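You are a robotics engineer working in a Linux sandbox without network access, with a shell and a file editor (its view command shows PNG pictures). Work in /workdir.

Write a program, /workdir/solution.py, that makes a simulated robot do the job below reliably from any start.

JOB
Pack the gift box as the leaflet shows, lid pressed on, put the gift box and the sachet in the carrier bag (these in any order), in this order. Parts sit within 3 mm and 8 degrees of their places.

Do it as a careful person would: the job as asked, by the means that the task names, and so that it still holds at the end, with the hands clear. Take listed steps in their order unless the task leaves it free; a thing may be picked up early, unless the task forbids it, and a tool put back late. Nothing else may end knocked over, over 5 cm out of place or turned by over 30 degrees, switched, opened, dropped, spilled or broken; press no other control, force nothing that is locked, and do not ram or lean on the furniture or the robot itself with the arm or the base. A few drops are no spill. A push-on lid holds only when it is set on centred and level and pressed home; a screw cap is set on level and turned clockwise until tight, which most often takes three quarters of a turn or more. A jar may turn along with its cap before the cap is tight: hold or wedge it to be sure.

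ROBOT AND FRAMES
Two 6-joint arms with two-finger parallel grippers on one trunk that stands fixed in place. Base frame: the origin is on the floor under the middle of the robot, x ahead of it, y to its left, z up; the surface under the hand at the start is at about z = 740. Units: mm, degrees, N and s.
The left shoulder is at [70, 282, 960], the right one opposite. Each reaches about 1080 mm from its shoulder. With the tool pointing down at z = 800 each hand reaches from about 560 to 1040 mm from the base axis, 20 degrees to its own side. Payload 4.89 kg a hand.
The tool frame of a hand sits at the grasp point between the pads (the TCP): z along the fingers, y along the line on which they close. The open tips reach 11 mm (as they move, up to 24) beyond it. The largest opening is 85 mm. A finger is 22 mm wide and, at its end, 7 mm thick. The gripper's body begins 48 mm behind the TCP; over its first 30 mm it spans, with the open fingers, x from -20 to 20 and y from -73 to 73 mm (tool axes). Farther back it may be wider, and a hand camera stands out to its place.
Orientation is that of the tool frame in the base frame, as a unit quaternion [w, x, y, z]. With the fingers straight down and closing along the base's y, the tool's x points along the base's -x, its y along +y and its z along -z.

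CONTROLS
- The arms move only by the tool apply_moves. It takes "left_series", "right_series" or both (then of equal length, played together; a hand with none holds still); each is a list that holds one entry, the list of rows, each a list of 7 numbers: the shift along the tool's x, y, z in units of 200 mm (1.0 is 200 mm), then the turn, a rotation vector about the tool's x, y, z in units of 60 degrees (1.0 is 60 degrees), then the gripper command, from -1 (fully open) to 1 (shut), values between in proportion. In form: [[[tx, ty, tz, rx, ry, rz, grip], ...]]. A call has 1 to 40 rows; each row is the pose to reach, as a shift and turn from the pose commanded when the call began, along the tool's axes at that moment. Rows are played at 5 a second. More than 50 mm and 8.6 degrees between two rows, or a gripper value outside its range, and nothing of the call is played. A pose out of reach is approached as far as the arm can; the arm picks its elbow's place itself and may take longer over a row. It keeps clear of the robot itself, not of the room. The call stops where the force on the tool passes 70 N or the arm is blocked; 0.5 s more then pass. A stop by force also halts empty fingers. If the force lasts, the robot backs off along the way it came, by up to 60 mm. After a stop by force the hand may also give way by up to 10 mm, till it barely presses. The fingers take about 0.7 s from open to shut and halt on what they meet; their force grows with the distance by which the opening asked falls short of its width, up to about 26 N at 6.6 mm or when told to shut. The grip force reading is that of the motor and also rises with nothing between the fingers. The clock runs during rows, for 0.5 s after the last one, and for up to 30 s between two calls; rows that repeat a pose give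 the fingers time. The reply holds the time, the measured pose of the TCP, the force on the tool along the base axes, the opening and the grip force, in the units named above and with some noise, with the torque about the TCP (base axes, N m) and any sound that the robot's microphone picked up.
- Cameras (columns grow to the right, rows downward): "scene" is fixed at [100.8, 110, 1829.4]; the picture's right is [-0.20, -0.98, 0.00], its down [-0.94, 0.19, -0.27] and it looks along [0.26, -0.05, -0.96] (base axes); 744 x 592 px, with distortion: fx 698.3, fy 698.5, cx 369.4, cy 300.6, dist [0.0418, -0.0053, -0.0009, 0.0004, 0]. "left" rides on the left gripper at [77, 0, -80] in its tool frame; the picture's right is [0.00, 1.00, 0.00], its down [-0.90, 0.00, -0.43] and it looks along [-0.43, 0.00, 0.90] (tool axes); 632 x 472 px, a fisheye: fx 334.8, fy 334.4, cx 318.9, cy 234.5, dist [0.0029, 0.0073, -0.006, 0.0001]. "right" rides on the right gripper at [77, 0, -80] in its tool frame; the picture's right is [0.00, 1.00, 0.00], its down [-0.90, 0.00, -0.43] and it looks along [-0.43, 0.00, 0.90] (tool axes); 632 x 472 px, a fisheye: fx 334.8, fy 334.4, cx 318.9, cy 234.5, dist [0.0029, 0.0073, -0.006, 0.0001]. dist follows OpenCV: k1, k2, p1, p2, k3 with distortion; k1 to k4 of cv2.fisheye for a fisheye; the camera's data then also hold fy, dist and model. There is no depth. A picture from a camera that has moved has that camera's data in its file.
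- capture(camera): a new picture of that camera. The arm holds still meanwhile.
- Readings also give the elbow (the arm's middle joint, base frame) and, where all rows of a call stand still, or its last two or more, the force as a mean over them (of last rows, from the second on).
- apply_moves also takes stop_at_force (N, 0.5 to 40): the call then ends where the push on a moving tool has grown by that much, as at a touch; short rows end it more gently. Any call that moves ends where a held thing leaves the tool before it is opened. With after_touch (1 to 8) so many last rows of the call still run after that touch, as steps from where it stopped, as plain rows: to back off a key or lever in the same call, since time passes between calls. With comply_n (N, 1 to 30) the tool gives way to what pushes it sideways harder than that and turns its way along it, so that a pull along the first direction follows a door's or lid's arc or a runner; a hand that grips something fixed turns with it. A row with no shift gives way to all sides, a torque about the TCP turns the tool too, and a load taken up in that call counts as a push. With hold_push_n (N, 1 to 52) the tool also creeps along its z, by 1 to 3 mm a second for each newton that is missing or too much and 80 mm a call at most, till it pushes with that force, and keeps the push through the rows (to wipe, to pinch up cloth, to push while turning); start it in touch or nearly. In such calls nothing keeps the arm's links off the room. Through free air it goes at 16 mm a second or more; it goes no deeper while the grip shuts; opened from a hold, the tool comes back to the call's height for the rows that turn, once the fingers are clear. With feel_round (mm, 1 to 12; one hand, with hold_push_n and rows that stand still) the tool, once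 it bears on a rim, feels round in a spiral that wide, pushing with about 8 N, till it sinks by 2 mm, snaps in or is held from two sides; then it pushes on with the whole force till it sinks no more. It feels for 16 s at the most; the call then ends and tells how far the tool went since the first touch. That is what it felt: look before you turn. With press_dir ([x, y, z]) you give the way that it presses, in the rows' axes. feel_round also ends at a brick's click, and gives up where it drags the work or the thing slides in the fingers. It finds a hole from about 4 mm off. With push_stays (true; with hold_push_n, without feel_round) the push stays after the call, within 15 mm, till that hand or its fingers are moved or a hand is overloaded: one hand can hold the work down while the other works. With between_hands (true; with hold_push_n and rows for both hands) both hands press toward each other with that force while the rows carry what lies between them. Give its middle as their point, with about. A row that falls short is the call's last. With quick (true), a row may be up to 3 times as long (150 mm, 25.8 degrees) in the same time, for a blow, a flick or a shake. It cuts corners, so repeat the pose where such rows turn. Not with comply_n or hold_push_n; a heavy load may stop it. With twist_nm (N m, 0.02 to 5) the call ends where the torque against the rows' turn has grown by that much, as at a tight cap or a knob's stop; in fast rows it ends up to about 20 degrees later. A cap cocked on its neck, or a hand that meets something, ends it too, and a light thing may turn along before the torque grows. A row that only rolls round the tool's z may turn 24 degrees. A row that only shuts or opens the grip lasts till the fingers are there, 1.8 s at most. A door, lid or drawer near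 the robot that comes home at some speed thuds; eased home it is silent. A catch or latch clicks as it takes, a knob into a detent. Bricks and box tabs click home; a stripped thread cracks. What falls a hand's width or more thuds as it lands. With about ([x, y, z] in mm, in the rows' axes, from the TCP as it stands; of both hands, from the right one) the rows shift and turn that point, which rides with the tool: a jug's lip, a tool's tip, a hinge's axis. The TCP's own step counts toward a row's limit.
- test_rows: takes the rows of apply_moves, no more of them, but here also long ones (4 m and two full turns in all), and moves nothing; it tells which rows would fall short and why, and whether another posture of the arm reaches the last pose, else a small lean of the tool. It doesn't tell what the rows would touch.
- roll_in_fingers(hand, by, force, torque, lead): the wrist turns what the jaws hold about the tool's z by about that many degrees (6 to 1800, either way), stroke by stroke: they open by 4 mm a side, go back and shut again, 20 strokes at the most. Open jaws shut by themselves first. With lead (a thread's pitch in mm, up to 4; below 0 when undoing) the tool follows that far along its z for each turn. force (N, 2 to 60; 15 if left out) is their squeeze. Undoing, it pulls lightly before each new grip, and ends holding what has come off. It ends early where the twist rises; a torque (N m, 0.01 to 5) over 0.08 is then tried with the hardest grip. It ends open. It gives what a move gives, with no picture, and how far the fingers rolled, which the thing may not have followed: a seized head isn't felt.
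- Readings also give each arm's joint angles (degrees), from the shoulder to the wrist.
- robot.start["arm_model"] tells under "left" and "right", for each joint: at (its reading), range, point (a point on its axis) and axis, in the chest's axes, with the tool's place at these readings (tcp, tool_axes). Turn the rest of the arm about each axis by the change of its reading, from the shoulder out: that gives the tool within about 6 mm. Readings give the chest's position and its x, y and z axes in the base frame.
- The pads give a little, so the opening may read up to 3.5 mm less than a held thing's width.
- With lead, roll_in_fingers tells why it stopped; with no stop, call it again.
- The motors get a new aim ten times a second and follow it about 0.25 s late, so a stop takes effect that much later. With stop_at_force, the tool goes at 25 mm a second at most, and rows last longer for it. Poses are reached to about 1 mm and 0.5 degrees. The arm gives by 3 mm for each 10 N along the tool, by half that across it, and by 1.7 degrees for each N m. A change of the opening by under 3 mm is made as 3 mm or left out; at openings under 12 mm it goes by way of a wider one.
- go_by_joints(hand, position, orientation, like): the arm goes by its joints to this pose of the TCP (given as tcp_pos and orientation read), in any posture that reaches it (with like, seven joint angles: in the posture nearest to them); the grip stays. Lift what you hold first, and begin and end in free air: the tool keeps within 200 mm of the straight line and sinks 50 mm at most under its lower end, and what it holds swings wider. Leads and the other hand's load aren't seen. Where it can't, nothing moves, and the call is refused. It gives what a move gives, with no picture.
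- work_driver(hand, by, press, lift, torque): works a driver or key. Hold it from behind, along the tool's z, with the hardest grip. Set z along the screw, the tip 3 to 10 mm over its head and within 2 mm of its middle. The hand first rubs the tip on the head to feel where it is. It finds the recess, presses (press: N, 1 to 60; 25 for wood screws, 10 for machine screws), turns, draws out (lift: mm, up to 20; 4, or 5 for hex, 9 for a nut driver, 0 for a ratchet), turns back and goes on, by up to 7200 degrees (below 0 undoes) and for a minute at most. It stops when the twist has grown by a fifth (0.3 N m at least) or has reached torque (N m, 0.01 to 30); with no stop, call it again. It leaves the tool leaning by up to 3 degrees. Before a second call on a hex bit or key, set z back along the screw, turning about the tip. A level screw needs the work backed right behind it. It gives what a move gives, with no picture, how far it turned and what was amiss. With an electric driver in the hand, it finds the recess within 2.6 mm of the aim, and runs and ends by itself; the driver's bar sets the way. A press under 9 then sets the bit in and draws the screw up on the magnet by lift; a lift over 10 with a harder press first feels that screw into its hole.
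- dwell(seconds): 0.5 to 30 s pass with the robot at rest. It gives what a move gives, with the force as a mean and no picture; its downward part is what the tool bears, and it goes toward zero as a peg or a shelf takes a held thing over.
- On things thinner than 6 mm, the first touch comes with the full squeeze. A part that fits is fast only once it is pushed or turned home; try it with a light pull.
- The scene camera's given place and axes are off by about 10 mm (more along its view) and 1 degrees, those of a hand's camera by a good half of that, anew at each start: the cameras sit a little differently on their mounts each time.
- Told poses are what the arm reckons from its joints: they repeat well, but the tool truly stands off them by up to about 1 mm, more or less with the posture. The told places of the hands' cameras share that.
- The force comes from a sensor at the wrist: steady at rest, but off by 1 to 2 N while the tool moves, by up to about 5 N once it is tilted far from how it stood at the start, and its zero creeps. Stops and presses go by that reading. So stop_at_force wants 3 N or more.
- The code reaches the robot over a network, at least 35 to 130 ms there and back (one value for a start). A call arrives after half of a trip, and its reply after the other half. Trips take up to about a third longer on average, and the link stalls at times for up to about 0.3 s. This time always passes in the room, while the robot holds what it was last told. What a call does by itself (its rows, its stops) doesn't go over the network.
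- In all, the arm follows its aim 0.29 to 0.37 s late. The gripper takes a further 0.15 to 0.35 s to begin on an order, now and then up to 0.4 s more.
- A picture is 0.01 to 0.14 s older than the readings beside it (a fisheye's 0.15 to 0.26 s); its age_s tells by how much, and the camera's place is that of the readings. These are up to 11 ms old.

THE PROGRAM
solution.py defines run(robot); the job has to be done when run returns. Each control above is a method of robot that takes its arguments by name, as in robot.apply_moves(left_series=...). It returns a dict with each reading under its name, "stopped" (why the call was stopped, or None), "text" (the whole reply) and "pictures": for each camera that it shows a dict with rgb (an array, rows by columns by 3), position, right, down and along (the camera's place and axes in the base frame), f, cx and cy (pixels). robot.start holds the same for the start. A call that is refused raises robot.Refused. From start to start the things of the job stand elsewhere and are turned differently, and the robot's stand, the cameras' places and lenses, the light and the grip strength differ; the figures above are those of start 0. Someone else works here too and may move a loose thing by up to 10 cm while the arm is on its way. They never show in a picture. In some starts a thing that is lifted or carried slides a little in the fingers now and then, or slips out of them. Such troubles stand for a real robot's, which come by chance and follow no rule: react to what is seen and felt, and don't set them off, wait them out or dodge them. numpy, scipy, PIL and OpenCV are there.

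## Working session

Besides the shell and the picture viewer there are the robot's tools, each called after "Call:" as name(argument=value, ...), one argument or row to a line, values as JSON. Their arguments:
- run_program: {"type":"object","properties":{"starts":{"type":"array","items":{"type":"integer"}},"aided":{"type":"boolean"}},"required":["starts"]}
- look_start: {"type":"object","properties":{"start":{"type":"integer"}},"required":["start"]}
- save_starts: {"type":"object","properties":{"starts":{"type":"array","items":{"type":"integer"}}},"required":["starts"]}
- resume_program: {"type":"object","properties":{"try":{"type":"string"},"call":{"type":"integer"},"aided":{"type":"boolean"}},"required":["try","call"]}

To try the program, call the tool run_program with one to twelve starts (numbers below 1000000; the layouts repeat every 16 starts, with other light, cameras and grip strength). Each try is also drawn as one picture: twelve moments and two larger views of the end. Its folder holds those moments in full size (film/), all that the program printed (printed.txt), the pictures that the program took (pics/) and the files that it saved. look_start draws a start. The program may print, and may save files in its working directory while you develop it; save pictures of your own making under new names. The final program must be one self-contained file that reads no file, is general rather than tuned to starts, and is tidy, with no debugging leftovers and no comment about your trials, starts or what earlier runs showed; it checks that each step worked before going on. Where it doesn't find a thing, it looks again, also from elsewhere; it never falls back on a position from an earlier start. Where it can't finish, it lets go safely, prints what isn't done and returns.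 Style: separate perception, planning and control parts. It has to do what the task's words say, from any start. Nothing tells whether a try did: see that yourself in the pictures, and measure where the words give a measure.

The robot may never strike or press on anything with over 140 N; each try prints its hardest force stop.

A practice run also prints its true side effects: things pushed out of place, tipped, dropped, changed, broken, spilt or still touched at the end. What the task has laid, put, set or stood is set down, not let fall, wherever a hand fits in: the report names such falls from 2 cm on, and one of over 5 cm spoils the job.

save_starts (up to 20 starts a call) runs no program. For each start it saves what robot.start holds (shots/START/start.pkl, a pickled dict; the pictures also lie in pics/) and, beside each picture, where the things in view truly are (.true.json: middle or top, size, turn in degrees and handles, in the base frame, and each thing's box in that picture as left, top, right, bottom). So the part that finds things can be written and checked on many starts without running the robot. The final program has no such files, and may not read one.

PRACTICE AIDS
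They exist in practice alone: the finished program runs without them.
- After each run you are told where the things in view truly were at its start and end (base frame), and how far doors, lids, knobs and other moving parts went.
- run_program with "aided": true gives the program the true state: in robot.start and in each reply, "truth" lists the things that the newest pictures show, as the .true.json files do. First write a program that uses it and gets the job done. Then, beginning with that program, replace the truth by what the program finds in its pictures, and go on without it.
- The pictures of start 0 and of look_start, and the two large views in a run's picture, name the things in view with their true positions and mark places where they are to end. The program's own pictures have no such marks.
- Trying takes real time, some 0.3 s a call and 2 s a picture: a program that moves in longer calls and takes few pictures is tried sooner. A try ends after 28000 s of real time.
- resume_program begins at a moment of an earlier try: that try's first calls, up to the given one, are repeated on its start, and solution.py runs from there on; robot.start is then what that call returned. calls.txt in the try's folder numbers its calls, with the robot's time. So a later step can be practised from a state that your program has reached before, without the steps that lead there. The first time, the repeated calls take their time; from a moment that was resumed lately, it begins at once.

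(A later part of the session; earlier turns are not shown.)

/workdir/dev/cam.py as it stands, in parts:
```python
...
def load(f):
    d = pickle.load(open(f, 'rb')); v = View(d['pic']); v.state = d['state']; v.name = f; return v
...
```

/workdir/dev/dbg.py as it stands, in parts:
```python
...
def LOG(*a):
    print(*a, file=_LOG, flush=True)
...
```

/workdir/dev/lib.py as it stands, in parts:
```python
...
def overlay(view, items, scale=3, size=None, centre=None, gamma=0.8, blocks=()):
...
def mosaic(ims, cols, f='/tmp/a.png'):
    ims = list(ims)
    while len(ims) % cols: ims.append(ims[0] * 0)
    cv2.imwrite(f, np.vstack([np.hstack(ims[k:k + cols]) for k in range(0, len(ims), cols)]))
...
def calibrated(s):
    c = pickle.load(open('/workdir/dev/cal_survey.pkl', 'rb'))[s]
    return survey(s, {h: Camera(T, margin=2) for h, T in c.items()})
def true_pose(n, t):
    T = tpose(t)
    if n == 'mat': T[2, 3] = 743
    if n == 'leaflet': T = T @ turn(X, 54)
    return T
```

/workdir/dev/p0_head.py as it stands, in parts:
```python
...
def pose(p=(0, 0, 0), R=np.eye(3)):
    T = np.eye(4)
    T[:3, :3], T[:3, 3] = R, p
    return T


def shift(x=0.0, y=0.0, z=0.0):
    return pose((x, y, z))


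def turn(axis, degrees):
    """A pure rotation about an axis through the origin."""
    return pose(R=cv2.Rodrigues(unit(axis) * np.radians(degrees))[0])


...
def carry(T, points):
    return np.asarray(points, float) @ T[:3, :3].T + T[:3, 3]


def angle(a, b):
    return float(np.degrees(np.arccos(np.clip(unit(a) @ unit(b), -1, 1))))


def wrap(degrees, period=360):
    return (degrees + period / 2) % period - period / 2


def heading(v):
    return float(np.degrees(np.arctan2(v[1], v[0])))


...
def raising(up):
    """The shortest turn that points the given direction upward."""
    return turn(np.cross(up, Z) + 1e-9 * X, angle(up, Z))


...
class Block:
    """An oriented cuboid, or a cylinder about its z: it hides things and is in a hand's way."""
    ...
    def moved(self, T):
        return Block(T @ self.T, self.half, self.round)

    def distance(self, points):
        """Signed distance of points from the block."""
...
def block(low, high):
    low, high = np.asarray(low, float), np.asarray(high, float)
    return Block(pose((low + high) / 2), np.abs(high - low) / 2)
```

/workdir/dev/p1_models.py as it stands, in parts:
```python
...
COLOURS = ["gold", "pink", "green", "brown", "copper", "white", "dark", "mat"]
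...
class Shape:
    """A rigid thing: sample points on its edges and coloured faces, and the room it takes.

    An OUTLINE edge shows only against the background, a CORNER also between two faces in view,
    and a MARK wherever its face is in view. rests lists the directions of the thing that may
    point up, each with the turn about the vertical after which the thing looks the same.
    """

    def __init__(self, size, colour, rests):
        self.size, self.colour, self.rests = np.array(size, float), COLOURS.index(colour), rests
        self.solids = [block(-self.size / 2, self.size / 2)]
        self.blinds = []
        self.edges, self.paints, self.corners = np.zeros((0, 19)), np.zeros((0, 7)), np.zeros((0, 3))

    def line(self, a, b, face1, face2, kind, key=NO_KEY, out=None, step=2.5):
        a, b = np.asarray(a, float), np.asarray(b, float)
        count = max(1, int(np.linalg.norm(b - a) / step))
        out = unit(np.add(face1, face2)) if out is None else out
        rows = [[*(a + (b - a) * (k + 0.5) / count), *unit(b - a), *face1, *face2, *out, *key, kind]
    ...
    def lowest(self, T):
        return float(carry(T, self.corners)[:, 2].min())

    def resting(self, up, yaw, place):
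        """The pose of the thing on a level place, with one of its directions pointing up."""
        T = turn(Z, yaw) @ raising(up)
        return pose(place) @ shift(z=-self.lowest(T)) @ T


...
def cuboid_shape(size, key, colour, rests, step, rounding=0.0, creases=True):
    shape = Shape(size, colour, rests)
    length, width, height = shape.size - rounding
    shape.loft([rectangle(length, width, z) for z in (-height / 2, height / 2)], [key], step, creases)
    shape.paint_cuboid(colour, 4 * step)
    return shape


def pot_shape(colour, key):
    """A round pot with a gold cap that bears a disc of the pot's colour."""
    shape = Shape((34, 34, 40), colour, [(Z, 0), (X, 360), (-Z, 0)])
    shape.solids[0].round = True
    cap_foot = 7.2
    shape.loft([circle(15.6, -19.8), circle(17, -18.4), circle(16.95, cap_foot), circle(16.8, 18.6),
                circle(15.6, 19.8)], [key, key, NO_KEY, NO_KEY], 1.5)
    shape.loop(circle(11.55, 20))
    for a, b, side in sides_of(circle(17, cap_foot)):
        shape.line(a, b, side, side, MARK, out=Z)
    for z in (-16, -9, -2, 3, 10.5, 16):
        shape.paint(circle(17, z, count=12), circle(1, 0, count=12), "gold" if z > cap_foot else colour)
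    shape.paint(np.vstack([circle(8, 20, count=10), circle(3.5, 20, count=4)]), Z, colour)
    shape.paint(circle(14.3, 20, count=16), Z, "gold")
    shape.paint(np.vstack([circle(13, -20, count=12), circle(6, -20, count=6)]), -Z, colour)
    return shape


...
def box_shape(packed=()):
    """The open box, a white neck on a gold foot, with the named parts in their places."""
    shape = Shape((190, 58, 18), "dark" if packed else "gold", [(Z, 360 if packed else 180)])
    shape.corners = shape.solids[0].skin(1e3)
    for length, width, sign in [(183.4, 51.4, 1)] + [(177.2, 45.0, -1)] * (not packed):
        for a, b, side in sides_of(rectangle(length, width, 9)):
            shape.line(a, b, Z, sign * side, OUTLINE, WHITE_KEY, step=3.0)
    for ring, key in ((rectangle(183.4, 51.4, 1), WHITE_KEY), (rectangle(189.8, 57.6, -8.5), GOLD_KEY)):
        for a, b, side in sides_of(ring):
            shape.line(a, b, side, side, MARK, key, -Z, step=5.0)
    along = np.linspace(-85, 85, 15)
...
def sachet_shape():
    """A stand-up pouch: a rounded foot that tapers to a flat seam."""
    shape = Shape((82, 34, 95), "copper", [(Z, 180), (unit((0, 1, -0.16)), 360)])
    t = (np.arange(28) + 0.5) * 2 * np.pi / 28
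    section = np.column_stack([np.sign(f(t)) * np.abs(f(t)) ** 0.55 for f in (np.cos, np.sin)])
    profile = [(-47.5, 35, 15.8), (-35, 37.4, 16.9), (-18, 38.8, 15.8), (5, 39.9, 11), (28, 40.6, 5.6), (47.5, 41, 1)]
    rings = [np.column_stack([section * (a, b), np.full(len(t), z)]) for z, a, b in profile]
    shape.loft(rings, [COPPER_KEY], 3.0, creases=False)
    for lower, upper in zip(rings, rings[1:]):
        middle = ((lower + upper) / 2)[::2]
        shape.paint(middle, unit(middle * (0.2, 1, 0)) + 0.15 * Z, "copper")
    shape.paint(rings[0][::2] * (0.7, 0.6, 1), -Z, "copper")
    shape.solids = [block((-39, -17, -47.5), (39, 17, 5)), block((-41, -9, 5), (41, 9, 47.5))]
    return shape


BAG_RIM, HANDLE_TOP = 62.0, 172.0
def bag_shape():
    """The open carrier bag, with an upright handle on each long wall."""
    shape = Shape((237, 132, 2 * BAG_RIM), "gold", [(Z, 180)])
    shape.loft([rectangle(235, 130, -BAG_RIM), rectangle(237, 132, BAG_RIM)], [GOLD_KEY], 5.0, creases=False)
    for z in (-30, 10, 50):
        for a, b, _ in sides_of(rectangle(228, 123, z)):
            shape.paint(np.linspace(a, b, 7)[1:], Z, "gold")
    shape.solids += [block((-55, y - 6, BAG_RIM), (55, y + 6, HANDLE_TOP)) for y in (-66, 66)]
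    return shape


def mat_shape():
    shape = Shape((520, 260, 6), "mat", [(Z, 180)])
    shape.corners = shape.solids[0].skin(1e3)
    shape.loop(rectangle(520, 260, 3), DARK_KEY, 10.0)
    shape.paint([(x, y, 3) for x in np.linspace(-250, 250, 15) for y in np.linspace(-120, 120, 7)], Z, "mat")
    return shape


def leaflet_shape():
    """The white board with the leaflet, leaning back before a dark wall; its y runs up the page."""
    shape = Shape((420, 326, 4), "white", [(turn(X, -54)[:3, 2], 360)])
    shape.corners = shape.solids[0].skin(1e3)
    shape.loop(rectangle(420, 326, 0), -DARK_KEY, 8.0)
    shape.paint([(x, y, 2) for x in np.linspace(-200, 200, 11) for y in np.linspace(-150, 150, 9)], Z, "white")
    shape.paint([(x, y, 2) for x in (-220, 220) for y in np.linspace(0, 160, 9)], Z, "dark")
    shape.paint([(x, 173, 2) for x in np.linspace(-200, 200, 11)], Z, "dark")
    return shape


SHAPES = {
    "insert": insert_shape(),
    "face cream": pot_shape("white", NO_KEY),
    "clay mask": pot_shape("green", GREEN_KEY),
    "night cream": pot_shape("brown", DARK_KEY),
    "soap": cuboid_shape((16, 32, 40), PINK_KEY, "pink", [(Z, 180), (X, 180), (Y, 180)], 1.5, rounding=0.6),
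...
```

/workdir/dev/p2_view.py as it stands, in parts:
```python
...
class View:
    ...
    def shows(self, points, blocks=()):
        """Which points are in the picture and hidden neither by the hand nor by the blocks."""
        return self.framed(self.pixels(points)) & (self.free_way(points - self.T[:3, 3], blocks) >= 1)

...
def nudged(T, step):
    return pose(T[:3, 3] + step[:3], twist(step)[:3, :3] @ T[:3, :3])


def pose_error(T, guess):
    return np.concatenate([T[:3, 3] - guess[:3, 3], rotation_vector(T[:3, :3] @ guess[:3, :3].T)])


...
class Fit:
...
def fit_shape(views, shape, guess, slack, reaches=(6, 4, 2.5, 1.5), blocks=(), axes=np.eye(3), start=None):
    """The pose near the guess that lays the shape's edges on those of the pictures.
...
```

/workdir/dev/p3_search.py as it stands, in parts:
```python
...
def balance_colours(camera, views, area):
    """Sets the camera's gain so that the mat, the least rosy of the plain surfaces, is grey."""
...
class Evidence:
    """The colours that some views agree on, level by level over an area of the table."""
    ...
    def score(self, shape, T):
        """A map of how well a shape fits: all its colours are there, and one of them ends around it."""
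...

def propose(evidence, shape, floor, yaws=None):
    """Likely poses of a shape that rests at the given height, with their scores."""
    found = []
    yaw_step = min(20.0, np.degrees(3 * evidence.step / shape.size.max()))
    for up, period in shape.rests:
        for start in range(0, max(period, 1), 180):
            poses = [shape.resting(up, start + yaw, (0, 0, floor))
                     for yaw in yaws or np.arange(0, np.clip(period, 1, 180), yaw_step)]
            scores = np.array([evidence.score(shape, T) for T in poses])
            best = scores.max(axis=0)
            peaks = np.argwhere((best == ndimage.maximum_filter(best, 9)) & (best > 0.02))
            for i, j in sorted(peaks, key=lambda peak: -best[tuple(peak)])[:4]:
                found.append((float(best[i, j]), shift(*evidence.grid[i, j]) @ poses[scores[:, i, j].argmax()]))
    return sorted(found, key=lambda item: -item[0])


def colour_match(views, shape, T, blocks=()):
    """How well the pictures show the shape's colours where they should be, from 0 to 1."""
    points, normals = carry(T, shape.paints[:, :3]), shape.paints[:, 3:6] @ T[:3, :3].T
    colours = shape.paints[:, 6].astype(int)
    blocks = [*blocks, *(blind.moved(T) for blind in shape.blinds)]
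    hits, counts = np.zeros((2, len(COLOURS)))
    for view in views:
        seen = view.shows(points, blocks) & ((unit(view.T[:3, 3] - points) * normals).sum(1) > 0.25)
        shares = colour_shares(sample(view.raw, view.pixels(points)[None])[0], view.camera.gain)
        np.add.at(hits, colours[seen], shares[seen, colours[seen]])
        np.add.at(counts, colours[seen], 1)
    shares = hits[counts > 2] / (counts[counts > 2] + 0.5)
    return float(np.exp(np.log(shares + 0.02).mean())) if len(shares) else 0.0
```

```bash
cd /workdir && cat > /tmp/t4.py <<'E'
exec(open('/workdir/dev/lib.py').read())
ims=[]
for s in (16,17):
    cams,VL,VR,tr=calibrated(s)
    sh=SHAPES['sachet']; t=tr['sachet']
    best=None
    for yaw in range(0,360,15):
        T=sh.resting(sh.rests[1][0],yaw,(*t['centre'][:2],740))
        f=fit_shape(VL,sh,T,[5,5,3,10,10,10],(8,6,4,3,2,1.5))
        if best is None or f.support>best.support: best=f
    print(best.support,best.T[:3,3],t['centre'],angle(best.T[:3,2],Z),best.T[:3,2],sh.lowest(best.T), sh.resting(sh.rests[1][0],0,(0,0,740))[2,3])
    for v in [VL[k] for k in (0,1,2,5,6)]:
        ims.append(overlay(v,[(sh,best.T)],3,(300,300),gamma=0.8))
mosaic(ims,5)
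E
python /tmp/t4.py
```

```text
0.7893448596694977 [613.57 323.92 751.73] [616.0, 324.0, 752.0] 98.86659474805644 [ 0.91 -0.39 -0.15] 737.8610537523446 752.7037017581466
0.8480765938170061 [657.47 294.69 751.43] [657.0, 294.0, 752.0] 98.43929184121232 [ 0.95 -0.26 -0.15] 738.2530976737495 752.7037017581466
```

View /tmp/a.png

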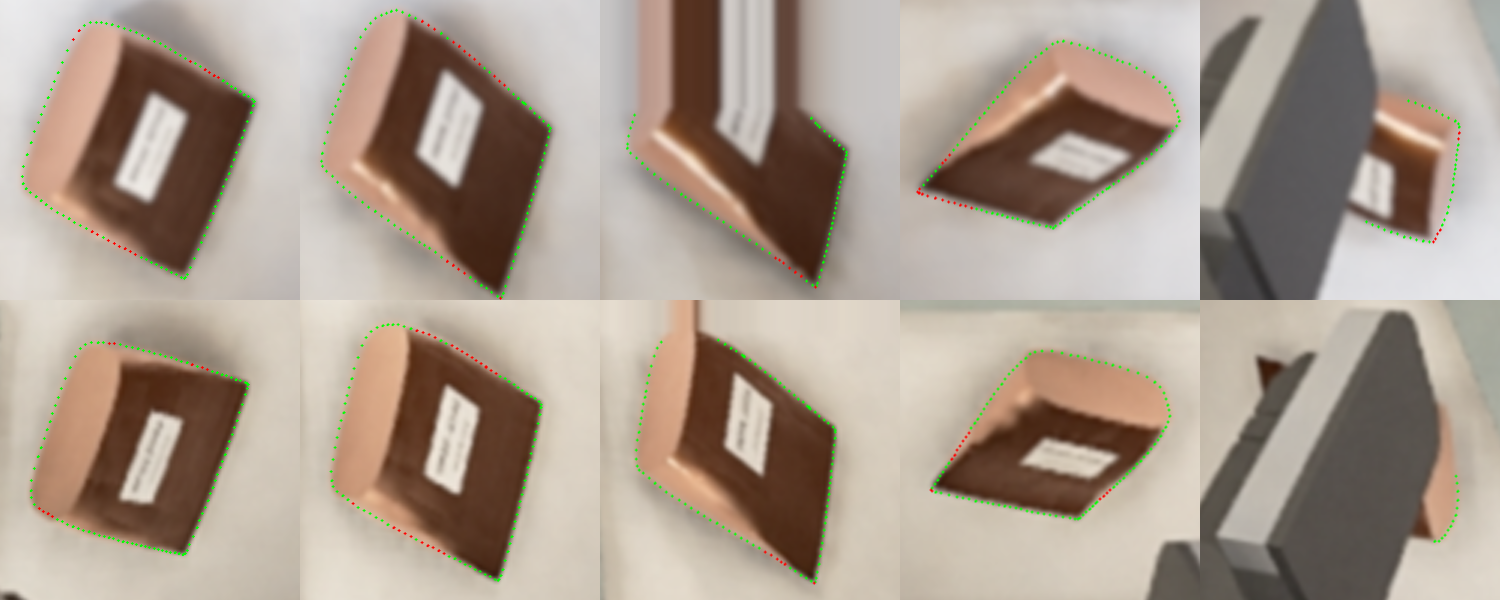

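```bash
cd /workdir && python - <<'E'
p='dev/p3_search.py'; s=open(p).read()
a=s.index('def propose'); b=s.index('def colour_match')
s=s[:a]+'''def propose(evidence, shape, floor, yaws=None):
    """Likely poses of a shape that rests at the given height: a few places, each with a few turns."""
    yaw_step = min(15.0, np.degrees(3 * evidence.step / shape.size.max()))
    for up, period in shape.rests:
        turns = np.arange(0, max(period, 1), yaw_step) if yaws is None else np.array(yaws)
        poses = [shape.resting(up, yaw, (0, 0, floor)) for yaw in turns]
        scores = np.array([evidence.score(shape, T) for T in poses])
        best = scores.max(axis=0)
        peaks = np.argwhere((best == ndimage.maximum_filter(best, 11)) & (best > 0.03))
        for peak in sorted(peaks, key=lambda peak: -best[tuple(peak)])[:4]:
            near = np.abs(evidence.grid - evidence.grid[tuple(peak)]).max(axis=-1) < 5.5 * evidence.step
            around, left = scores[:, near], np.ones(len(turns), bool)
            while left.any() and around[left].max() > 0.7 * around.max():
                k, place = np.unravel_index((around * left[:, None]).argmax(), around.shape)
                left &= np.abs(wrap(turns - turns[k], max(period, 1))) > 25
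                yield shift(*evidence.grid[near][place]) @ poses[k]


'''+s[b:]
s+='''

SURE_SUPPORT, SURE_COLOUR = 0.55, 0.35


def search(views, shape, area, floor, blocks=(), yaws=None):
    """The best fit of a shape that rests somewhere in the area, or None if it is not in the pictures."""
    step = float(np.clip(shape.size.max() / 45, 3, 6))
    slack = [2 * step + views[0].camera.margin] * 3 + [np.clip(500 / shape.size.max(), 1, 12)] * 2 + [15]
    reaches = (1.5 * step + views[0].camera.margin / 2, 6, 4, 2.5)
    fits = []
    for T in propose(Evidence(views, area, step, blocks), shape, floor, yaws):
        showing = [view for view in views if view.shows(carry(T, shape.corners), blocks).any()]
        if showing and all(part.distance(T[:3, 3]) > 0 for part in blocks):
            fits.append(fit_shape(showing, shape, T, slack, reaches, blocks))
    fits = sorted(fits, key=lambda fit: -fit.support * colour_match(views, shape, fit.T, blocks))[:3]
    fits = [fit_shape(views, shape, fit.T, slack, (4, 3, 2, 1.5, 1.5), blocks) for fit in fits]
    fits = [fit for fit in fits if convincing(fit, views, shape, blocks)]
    return max(fits, key=lambda fit: fit.support, default=None)


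def convincing(fit, views, shape, blocks):
    return fit.support > SURE_SUPPORT and colour_match(views, shape, fit.T, blocks) > SURE_COLOUR
'''
open(p,'w').write(s)
E
cat > /tmp/t3.py <<'E'
exec(open('/workdir/dev/lib.py').read())
SURE_SUPPORT=0.3
def err(n,T,t):
    P=true_pose(n,t); d=np.linalg.norm(T[:3,3]-P[:3,3])
    return d
for s in eval(sys.argv[1]):
    cams,VL,VR,tr=calibrated(s)
    t0=time.time()
    balance_colours(cams['left'],VL[:4],[(250,600),(-100,350)])
    o=[]
    V=VL; m=tr['mat']['centre']
    known=[b.moved(true_pose(n,tr[n])) for n in ('leaflet',) for b in SHAPES[n].solids]
    for n in ['box','insert','lid','sachet','clay mask','night cream','soap','face cream','tag']:
        sh=SHAPES[n]
        f=search(V,sh,[(m[0]-180,m[0]+300),(m[1]-300,m[1]+400)],743,known)
        if f is None: o.append(n[:4]+' NONE'); continue
        known+=[b.moved(f.T) for b in sh.solids]
        d=err(n,f.T,tr[n]); dt=angle(f.T[:3,2],Z)-tr[n]['tilt']
        o.append('%s %.2f%s'%(n[:4],f.support,' d%.0f t%.0f'%(d,dt) if d>3.5 or abs(dt)>3 else ''))
    print(s,'%.0fs'%(time.time()-t0),'|'.join(o),flush=True)
E
export OMP_NUM_THREADS=1; (python /tmp/t3.py "range(16,24)" > /tmp/o1 &  python /tmp/t3.py "range(24,32)" > /tmp/o2; wait); cat /tmp/o1 /tmp/o2
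```

```text
16 15s box 0.87|inse 0.93|lid 0.86|sach 0.79|clay 0.70|nigh 0.66|soap 0.86|face 0.75|tag 0.49 d197 t87
17 15s box 0.87|inse 0.94|lid 0.85 d2 t3|sach 0.85|clay 0.78|nigh 0.76|soap 0.85|face 0.80|tag 0.82
18 15s box 0.91|inse 0.89|lid 0.92|sach 0.85|clay 0.74|nigh 0.66|soap 0.83|face 0.66|tag 0.73
19 14s box 0.91|inse 0.92|lid 0.89|sach 0.87|clay 0.81|nigh 0.67|soap 0.90|face 0.73|tag 0.74
20 15s box 0.86|inse 0.91|lid 0.83|sach 0.83|clay 0.77|nigh 0.67|soap 0.83|face 0.77|tag 0.78
21 15s box 0.89|inse 0.94|lid 0.76|sach 0.81|clay 0.75|nigh 0.76|soap 0.87|face 0.77|tag 0.53 d157 t82
22 15s box 0.80|inse 0.91|lid 0.78|sach 0.64|clay 0.74|nigh 0.74|soap 0.86|face 0.60 d4 t-7|tag 0.79
23 15s box 0.87|inse 0.87|lid 0.79|sach 0.67|clay 0.83|nigh 0.72|soap 0.83|face 0.79|tag 0.77
24 15s box 0.91|inse 0.93|lid 0.93|sach 0.70|clay 0.82|nigh 0.77|soap 0.84|face 0.82|tag 0.80
25 15s box 0.88|inse 0.87|lid 0.91|sach 0.78|clay 0.76|nigh 0.68|soap 0.76|face 0.77|tag 0.42 d352 t90
26 15s box 0.91|inse 0.85|lid 0.86|sach 0.71|clay 0.83|nigh 0.64 d3 t-5|soap 0.87|face 0.77|tag 0.75
27 15s box 0.84|inse 0.92|lid 0.90|sach 0.79|clay 0.77|nigh 0.77|soap 0.82|face 0.77|tag 0.39 d161 t92
28 15s box 0.85|inse 0.94|lid 0.80 d0 t4|sach 0.65|clay 0.77|nigh 0.76|soap 0.82|face 0.73|tag 0.79
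29 17s box 0.87|inse 0.95|lid 0.78|sach 0.83|clay 0.77|nigh 0.81|soap 0.77|face 0.71|tag 0.49 d196 t91
30 15s box 0.93|inse 0.92|lid 0.73|sach 0.79|clay 0.77|nigh 0.70|soap 0.78|face 0.83|tag 0.76
31 15s box 0.89|inse 0.93|lid 0.87|sach 0.83|clay 0.78|nigh 0.77|soap 0.81|face 0.79|tag 0.79
```

```bash
cd /workdir && cat > /tmp/t6.py <<'E'
exec(open('/workdir/dev/lib.py').read())
for s in eval(sys.argv[1]):
    cams,VL,VR,tr=calibrated(s)
    t0=time.time()
    balance_colours(cams['left'],VL[:4],[(250,600),(-100,350)])
    m=tr['mat']['centre']; sh=SHAPES['leaflet']; V=VL
    P=true_pose('leaflet',tr['leaflet'])
    f=fit_shape(V,sh,P,[10,10,3,1,1,2],(6,4,2.5,1.5))
    ev=Evidence(V,[(m[0]+200,m[0]+330),(m[1]-350,m[1]+100)],6,[])
    R=[]
    for x in range(235,300,20):
        for y in range(-260,-20,20):
            g=fit_shape(V[2:],sh,sh.resting(sh.rests[0][0],-90,(m[0]+x,m[1]+y,740)),[10,10,0.5,0.2,0.2,1],(10,6,3,1.5))
            R.append((g.support,np.linalg.norm(g.T[:3,3]-P[:3,3])))
    R.sort(reverse=True)
    print(s,'%.1f'%(time.time()-t0),'true fit %.2f'%f.support,pose_error(f.T,P),'best %.2f d%.0f'%R[0],'false %.2f d%.0f'%[r for r in R if r[1]>15][0])
print(sh.resting(sh.rests[0][0],-90,(0,0,740)),P)
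E
export OMP_NUM_THREADS=1; (python /tmp/t6.py "range(16,24)" > /tmp/o1 &  python /tmp/t6.py "range(24,32)" > /tmp/o2; wait); head -8 /tmp/o1; cat /tmp/o2
```

```text
16 1.2 true fit 0.72 [-0.74  1.17  1.66 -0.52  0.14 -0.52] best 0.73 d1 false 0.63 d38
17 1.1 true fit 0.74 [0.87 0.7  2.26 0.51 0.07 0.07] best 0.73 d2 false 0.63 d70
18 1.1 true fit 0.80 [-0.26  1.85  3.27 -0.09  0.33 -0.03] best 0.78 d3 false 0.62 d30
19 1.0 true fit 0.70 [1.52 0.06 2.15 0.44 0.15 1.13] best 0.67 d3 false 0.65 d66
20 1.1 true fit 0.72 [-0.7  -0.66  2.2   1.06 -0.11  0.68] best 0.70 d22 false 0.70 d22
21 1.1 true fit 0.71 [-2.69 -1.42  1.05  1.53 -0.87  0.99] best 0.58 d1 false 0.50 d20
22 1.1 true fit 0.73 [1.28 1.49 1.93 0.05 0.14 0.17] best 0.76 d3 false 0.66 d63
23 1.1 true fit 0.75 [-0.13 -0.12  1.71  0.6  -0.02  0.32] best 0.74 d1 false 0.61 d17
24 1.1 true fit 0.76 [ 0.31  3.52 -0.02 -0.37 -0.27 -0.16] best 0.81 d4 false 0.72 d26
25 1.2 true fit 0.68 [ 0.58  1.46  2.8  -0.06 -0.05  0.14] best 0.69 d7 false 0.61 d30
26 1.1 true fit 0.74 [ 2.15  1.76  1.86 -0.09  0.11  0.06] best 0.77 d4 false 0.64 d43
27 1.1 true fit 0.72 [-4.1  -0.27  6.71  0.99 -1.64  0.66] best 0.59 d1 false 0.52 d80
28 1.1 true fit 0.69 [ 1.83 -0.79  4.34  1.44 -0.14  1.08] best 0.62 d6 false 0.56 d112
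29 1.1 true fit 0.67 [-0.93 -0.78  7.46  0.81 -0.1   0.52] best 0.61 d109 false 0.61 d109
30 1.1 true fit 0.81 [0.71 0.05 2.58 0.74 0.18 0.73] best 0.73 d3 false 0.65 d70
31 1.1 true fit 0.69 [-2.7   0.08  5.69 -0.01 -0.04 -0.  ] best 0.72 d4 false 0.66 d50
[[  0.     0.59  -0.81   0.  ]
 [ -1.     0.    -0.     0.  ]
 [  0.     0.81   0.59 873.05]
 [  0.     0.     0.     1.  ]] [[  0.     0.59  -0.81 709.  ]
 [ -1.     0.    -0.    63.  ]
 [  0.     0.81   0.59 873.  ]
 [  0.     0.     0.     1.  ]]
```

```bash
cd /workdir
cat > dev/p4_world.py <<'E'


# ---- What is known of the table ------------------------------------------------------

MAT_TOP = TABLE_TOP + 6
HOLDER = Block(shift(-55, -10, 11), np.array([17.0, 9.0, 8.0]))


class World:
    """The things and where they were last seen; the packed parts count as part of the box."""

    def __init__(self):
        self.shapes, self.poses = dict(SHAPES), {}
        self.packed = []
        self.side_wall = None

    def set_packed(self, names):
        self.packed = list(names)
        self.shapes["box"] = SHAPES["shut box"] if "lid" in names else box_shape(self.packed)
        for name in names:
            self.poses.pop(name, None)

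    def solids(self, name):
        return [solid.moved(self.poses[name]) for solid in self.shapes[name].solids] if name in self.poses else []

    def blocks(self, but=()):
        """Everything that stands on the table."""
        return [solid for name in self.poses if name not in (*but, "mat") for solid in self.solids(name)]

    def beside_mat(self, x, y, z=0.0):
        return np.array([*(self.poses["mat"][:2, 3] + (x, y)), z])

    def fixtures(self):
        """The table, the mat with the tag's holder, the walls and the shelf, placed from what was seen."""
        fixed = [block((-100, -1500, 0), (1500, 1500, TABLE_TOP))]
        if "mat" not in self.poses:
            return fixed
        x, y, _ = self.beside_mat(0, 0)
        back = self.poses["leaflet"][0, 3] if "leaflet" in self.poses else x + 238
        side = y - 670 if self.side_wall is None else self.side_wall
        if "leaflet" not in self.poses:
            leaflet = SHAPES["leaflet"].resting(SHAPES["leaflet"].rests[0][0], -90, (back, y - 140, TABLE_TOP))
            fixed.append(Block(leaflet, SHAPES["leaflet"].size / 2 + (100, 0, 0)))
        return fixed + self.solids("mat") + [
            HOLDER.moved(self.poses["mat"]), block((back + 94, -1500, 0), (1500, 1500, 2500)),
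            block((back - 115, -1500, 1275), (1500, 1500, 2500)), block((x - 200, -1500, 0), (1500, side, 2500)),
            block((x - 200, y + 450, 0), (1500, 1500, 830))]

    def areas(self, near=None):
        """Where to search, in turn: round a place, on the mat, and on all of the table."""
        x, y, _ = self.beside_mat(0, 0)
        table = np.array([(x - 185, x + 320), (y - 640, y + 430)])
        wishes = [[(x - 140, x + 140), (y - 270, y + 270)], table]
        if near is not None:
            wishes[:0] = [[(c - reach, c + reach) for c in near[:2]] for reach in (60, 220)]
        return [np.clip(wish, table[:, :1], table[:, 1:]) for wish in wishes]

    def level_rest(self, name, T):
        """The nearest pose in which the thing rests flat on the mat or the table, if there is one."""
        shape = self.shapes[name]
        T = max((T @ S for S in shape.symmetries), key=lambda A: max(A[2, :3] @ up for up, _ in shape.rests).round(2))
        up = max((T[:3, :3] @ up for up, _ in shape.rests), key=lambda up: up[2])
        level = pose(T[:3, 3], raising(up)[:3, :3] @ T[:3, :3])
        mat = self.solids("mat")[0]
        floor = MAT_TOP if mat.distance(np.array([*T[:2, 3], MAT_TOP - 1])) < 0 else TABLE_TOP
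        lift = floor - shape.lowest(level)
        return shift(z=lift) @ level if angle(up, Z) < 20 and abs(lift) < 8 else None

    def refit(self, name, views, held=(), slack=4.0):
        """Makes a thing's pose exact from new views; False if it is not seen where it was."""
        shape, guess = self.shapes[name], self.poses[name]
        blocks = [*self.blocks(but=[name]), *held]
        tilt = float(np.clip(300 / shape.size.max(), 3, 8))
        free = max((fit_shape(views, shape, guess, [slack, slack, 2, tilt, tilt, 5], (2 * slack, 4, 3, 2, 1.5), blocks,
                              start=nudged(guess, np.array([0, 0, 0, *lean, 0])))
                    for lean in [(0, 0), (tilt, 0), (-tilt, 0), (0, tilt), (0, -tilt)]), key=lambda fit: fit.support)
        fits = [free]
        for level in (self.level_rest(name, T) for T in (guess, free.T)):
            if level is not None:
                flat = fit_shape(views, shape, level, [slack, slack, 0.05, 0.05, 0.05, 5], (5, 3, 2, 1.5), blocks)
                fits.append(Fit(flat.T, flat.support + 0.08, flat.count, flat.spread))
        best = max(fits, key=lambda fit: fit.support)
        LOG(name, "refit", len(views), [round(f.support, 2) for f in fits], best.count, "col %.2f" % colour_match(views, shape, best.T, blocks), "moved", pose_error(best.T, guess), "at", best.T[:3, 3], "tilt %.1f" % angle(best.T[:3, 2], Z))
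        if not convincing(best, views, shape, blocks):
            return False
        self.poses[name] = best.T
        return True

    def find(self, name, views, areas, held=(), floors=(TABLE_TOP + 3,)):
        """Searches the areas in turn for a thing; True if it was found."""
        self.poses.pop(name, None)
        for area, floor in itertools.product(areas, floors):
            fit = search(views, self.shapes[name], area, floor, [*self.blocks(), *held])
            if fit:
                self.poses[name] = fit.T
                self.refit(name, views, held)
                return True
        return False

    def find_fixture(self, name, views, area, yaws):
        """Searches for the mat or the leaflet, which lie square to the table."""
        fit = search(views, SHAPES[name], area, TABLE_TOP, self.blocks(but=[name]), yaws)
        LOG(name, "fixture", fit and (fit.support, fit.T[:3, 3], heading(fit.T[:3, 0])))
        if fit:
            self.poses[name] = SHAPES[name].resting(SHAPES[name].rests[0][0], heading(fit.T[:3, 0]),
                                                    (*fit.T[:2, 3], TABLE_TOP))
        return bool(fit)
E
python - <<'E'
p='/workdir/dev/p1_models.py'; s=open(p).read()
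s=s.replace('''    point up, each with the turn about the vertical after which the thing looks the same.
    """

    def __init__(self, size, colour, rests):
        self.size, self.colour, self.rests = np.array(size, float), COLOURS.index(colour), rests
''','''    point up, each with the turn about the vertical after which the thing looks the same (0 if round).
    """

    def __init__(self, size, rests):
        self.size, self.rests = np.array(size, float), rests
        self.symmetries = [turn(Z, yaw) for yaw in range(0, 360, rests[0][1] or 15)]
''')
s=s.replace('shape = Shape(size, colour, rests)','shape = Shape(size, rests)')
s=s.replace('Shape((34, 34, 40), colour, ','Shape((34, 34, 40), ')
s=s.replace('Shape((190, 58, 18), "dark" if packed else "gold", ','Shape((190, 58, 18), ')
s=s.replace('Shape((82, 34, 95), "copper", ','Shape((82, 34, 95), ')
s=s.replace('Shape((237, 132, 2 * BAG_RIM), "gold", ','Shape((237, 132, 2 * BAG_RIM), ')
s=s.replace('Shape((520, 260, 6), "mat", ','Shape((520, 260, 6), ')
s=s.replace('Shape((420, 326, 4), "white", ','Shape((420, 326, 4), ')
open(p,'w').write(s)
E
grep -n "Shape((" dev/p1_models.py; python - <<'E'
import pickle,numpy as np
np.set_printoptions(precision=1,suppress=True,linewidth=150)
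st=pickle.load(open('/workdir/shots/0/start.pkl','rb'))
m=st['arm_model']['right']
for k in m: print(k,np.array(m[k]).tolist() if k!='slides' else m[k])
E
```

```text
143:    shape = Shape((34, 34, 40), [(Z, 0), (X, 360), (-Z, 0)])
179:    shape = Shape((190, 58, 18), [(Z, 360 if packed else 180)])
210:    shape = Shape((82, 34, 95), [(Z, 180), (unit((0, 1, -0.16)), 360)])
229:    shape = Shape((237, 132, 2 * BAG_RIM), [(Z, 180)])
239:    shape = Shape((520, 260, 6), [(Z, 180)])
248:    shape = Shape((420, 326, 4), [(turn(X, -54)[:3, 2], 360)])
at [28.95, -5.05, 0.0, 77.63, 72.57, 89.97, 28.95]
range [[-170.0, 170.0], [-95.0, 112.0], [0.0, 0.0], [2.0, 164.0], [-66.0, 273.0], [-170.0, 170.0], [-175.0, 175.0]]
point [[60.0, -420.0, 0.0], [-6.8, -299.2, 0.0], [-6.8, -299.2, 0.0], [23.9, -432.0, 423.3], [351.1, -250.9, 540.8], [289.6, -139.8, 540.8], [377.1, -91.4, 440.7]]
axis [[0.0, 0.0, 1.0], [-0.4841, 0.875, 0.0], [0.0, 0.0, 0.0], [-0.4841, 0.875, 0.0], [0.4841, -0.875, 0.0], [-0.875, -0.4841, 0.0001], [-0.0003, 0.0003, -1.0]]
slides [False, False, False, False, False, False, False]
tcp [377.1, -91.3, 298.7]
tool_axes [[-1.0, -0.0001, 0.0003], [-0.0001, 1.0, 0.0003], [-0.0003, 0.0003, -1.0]]
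```

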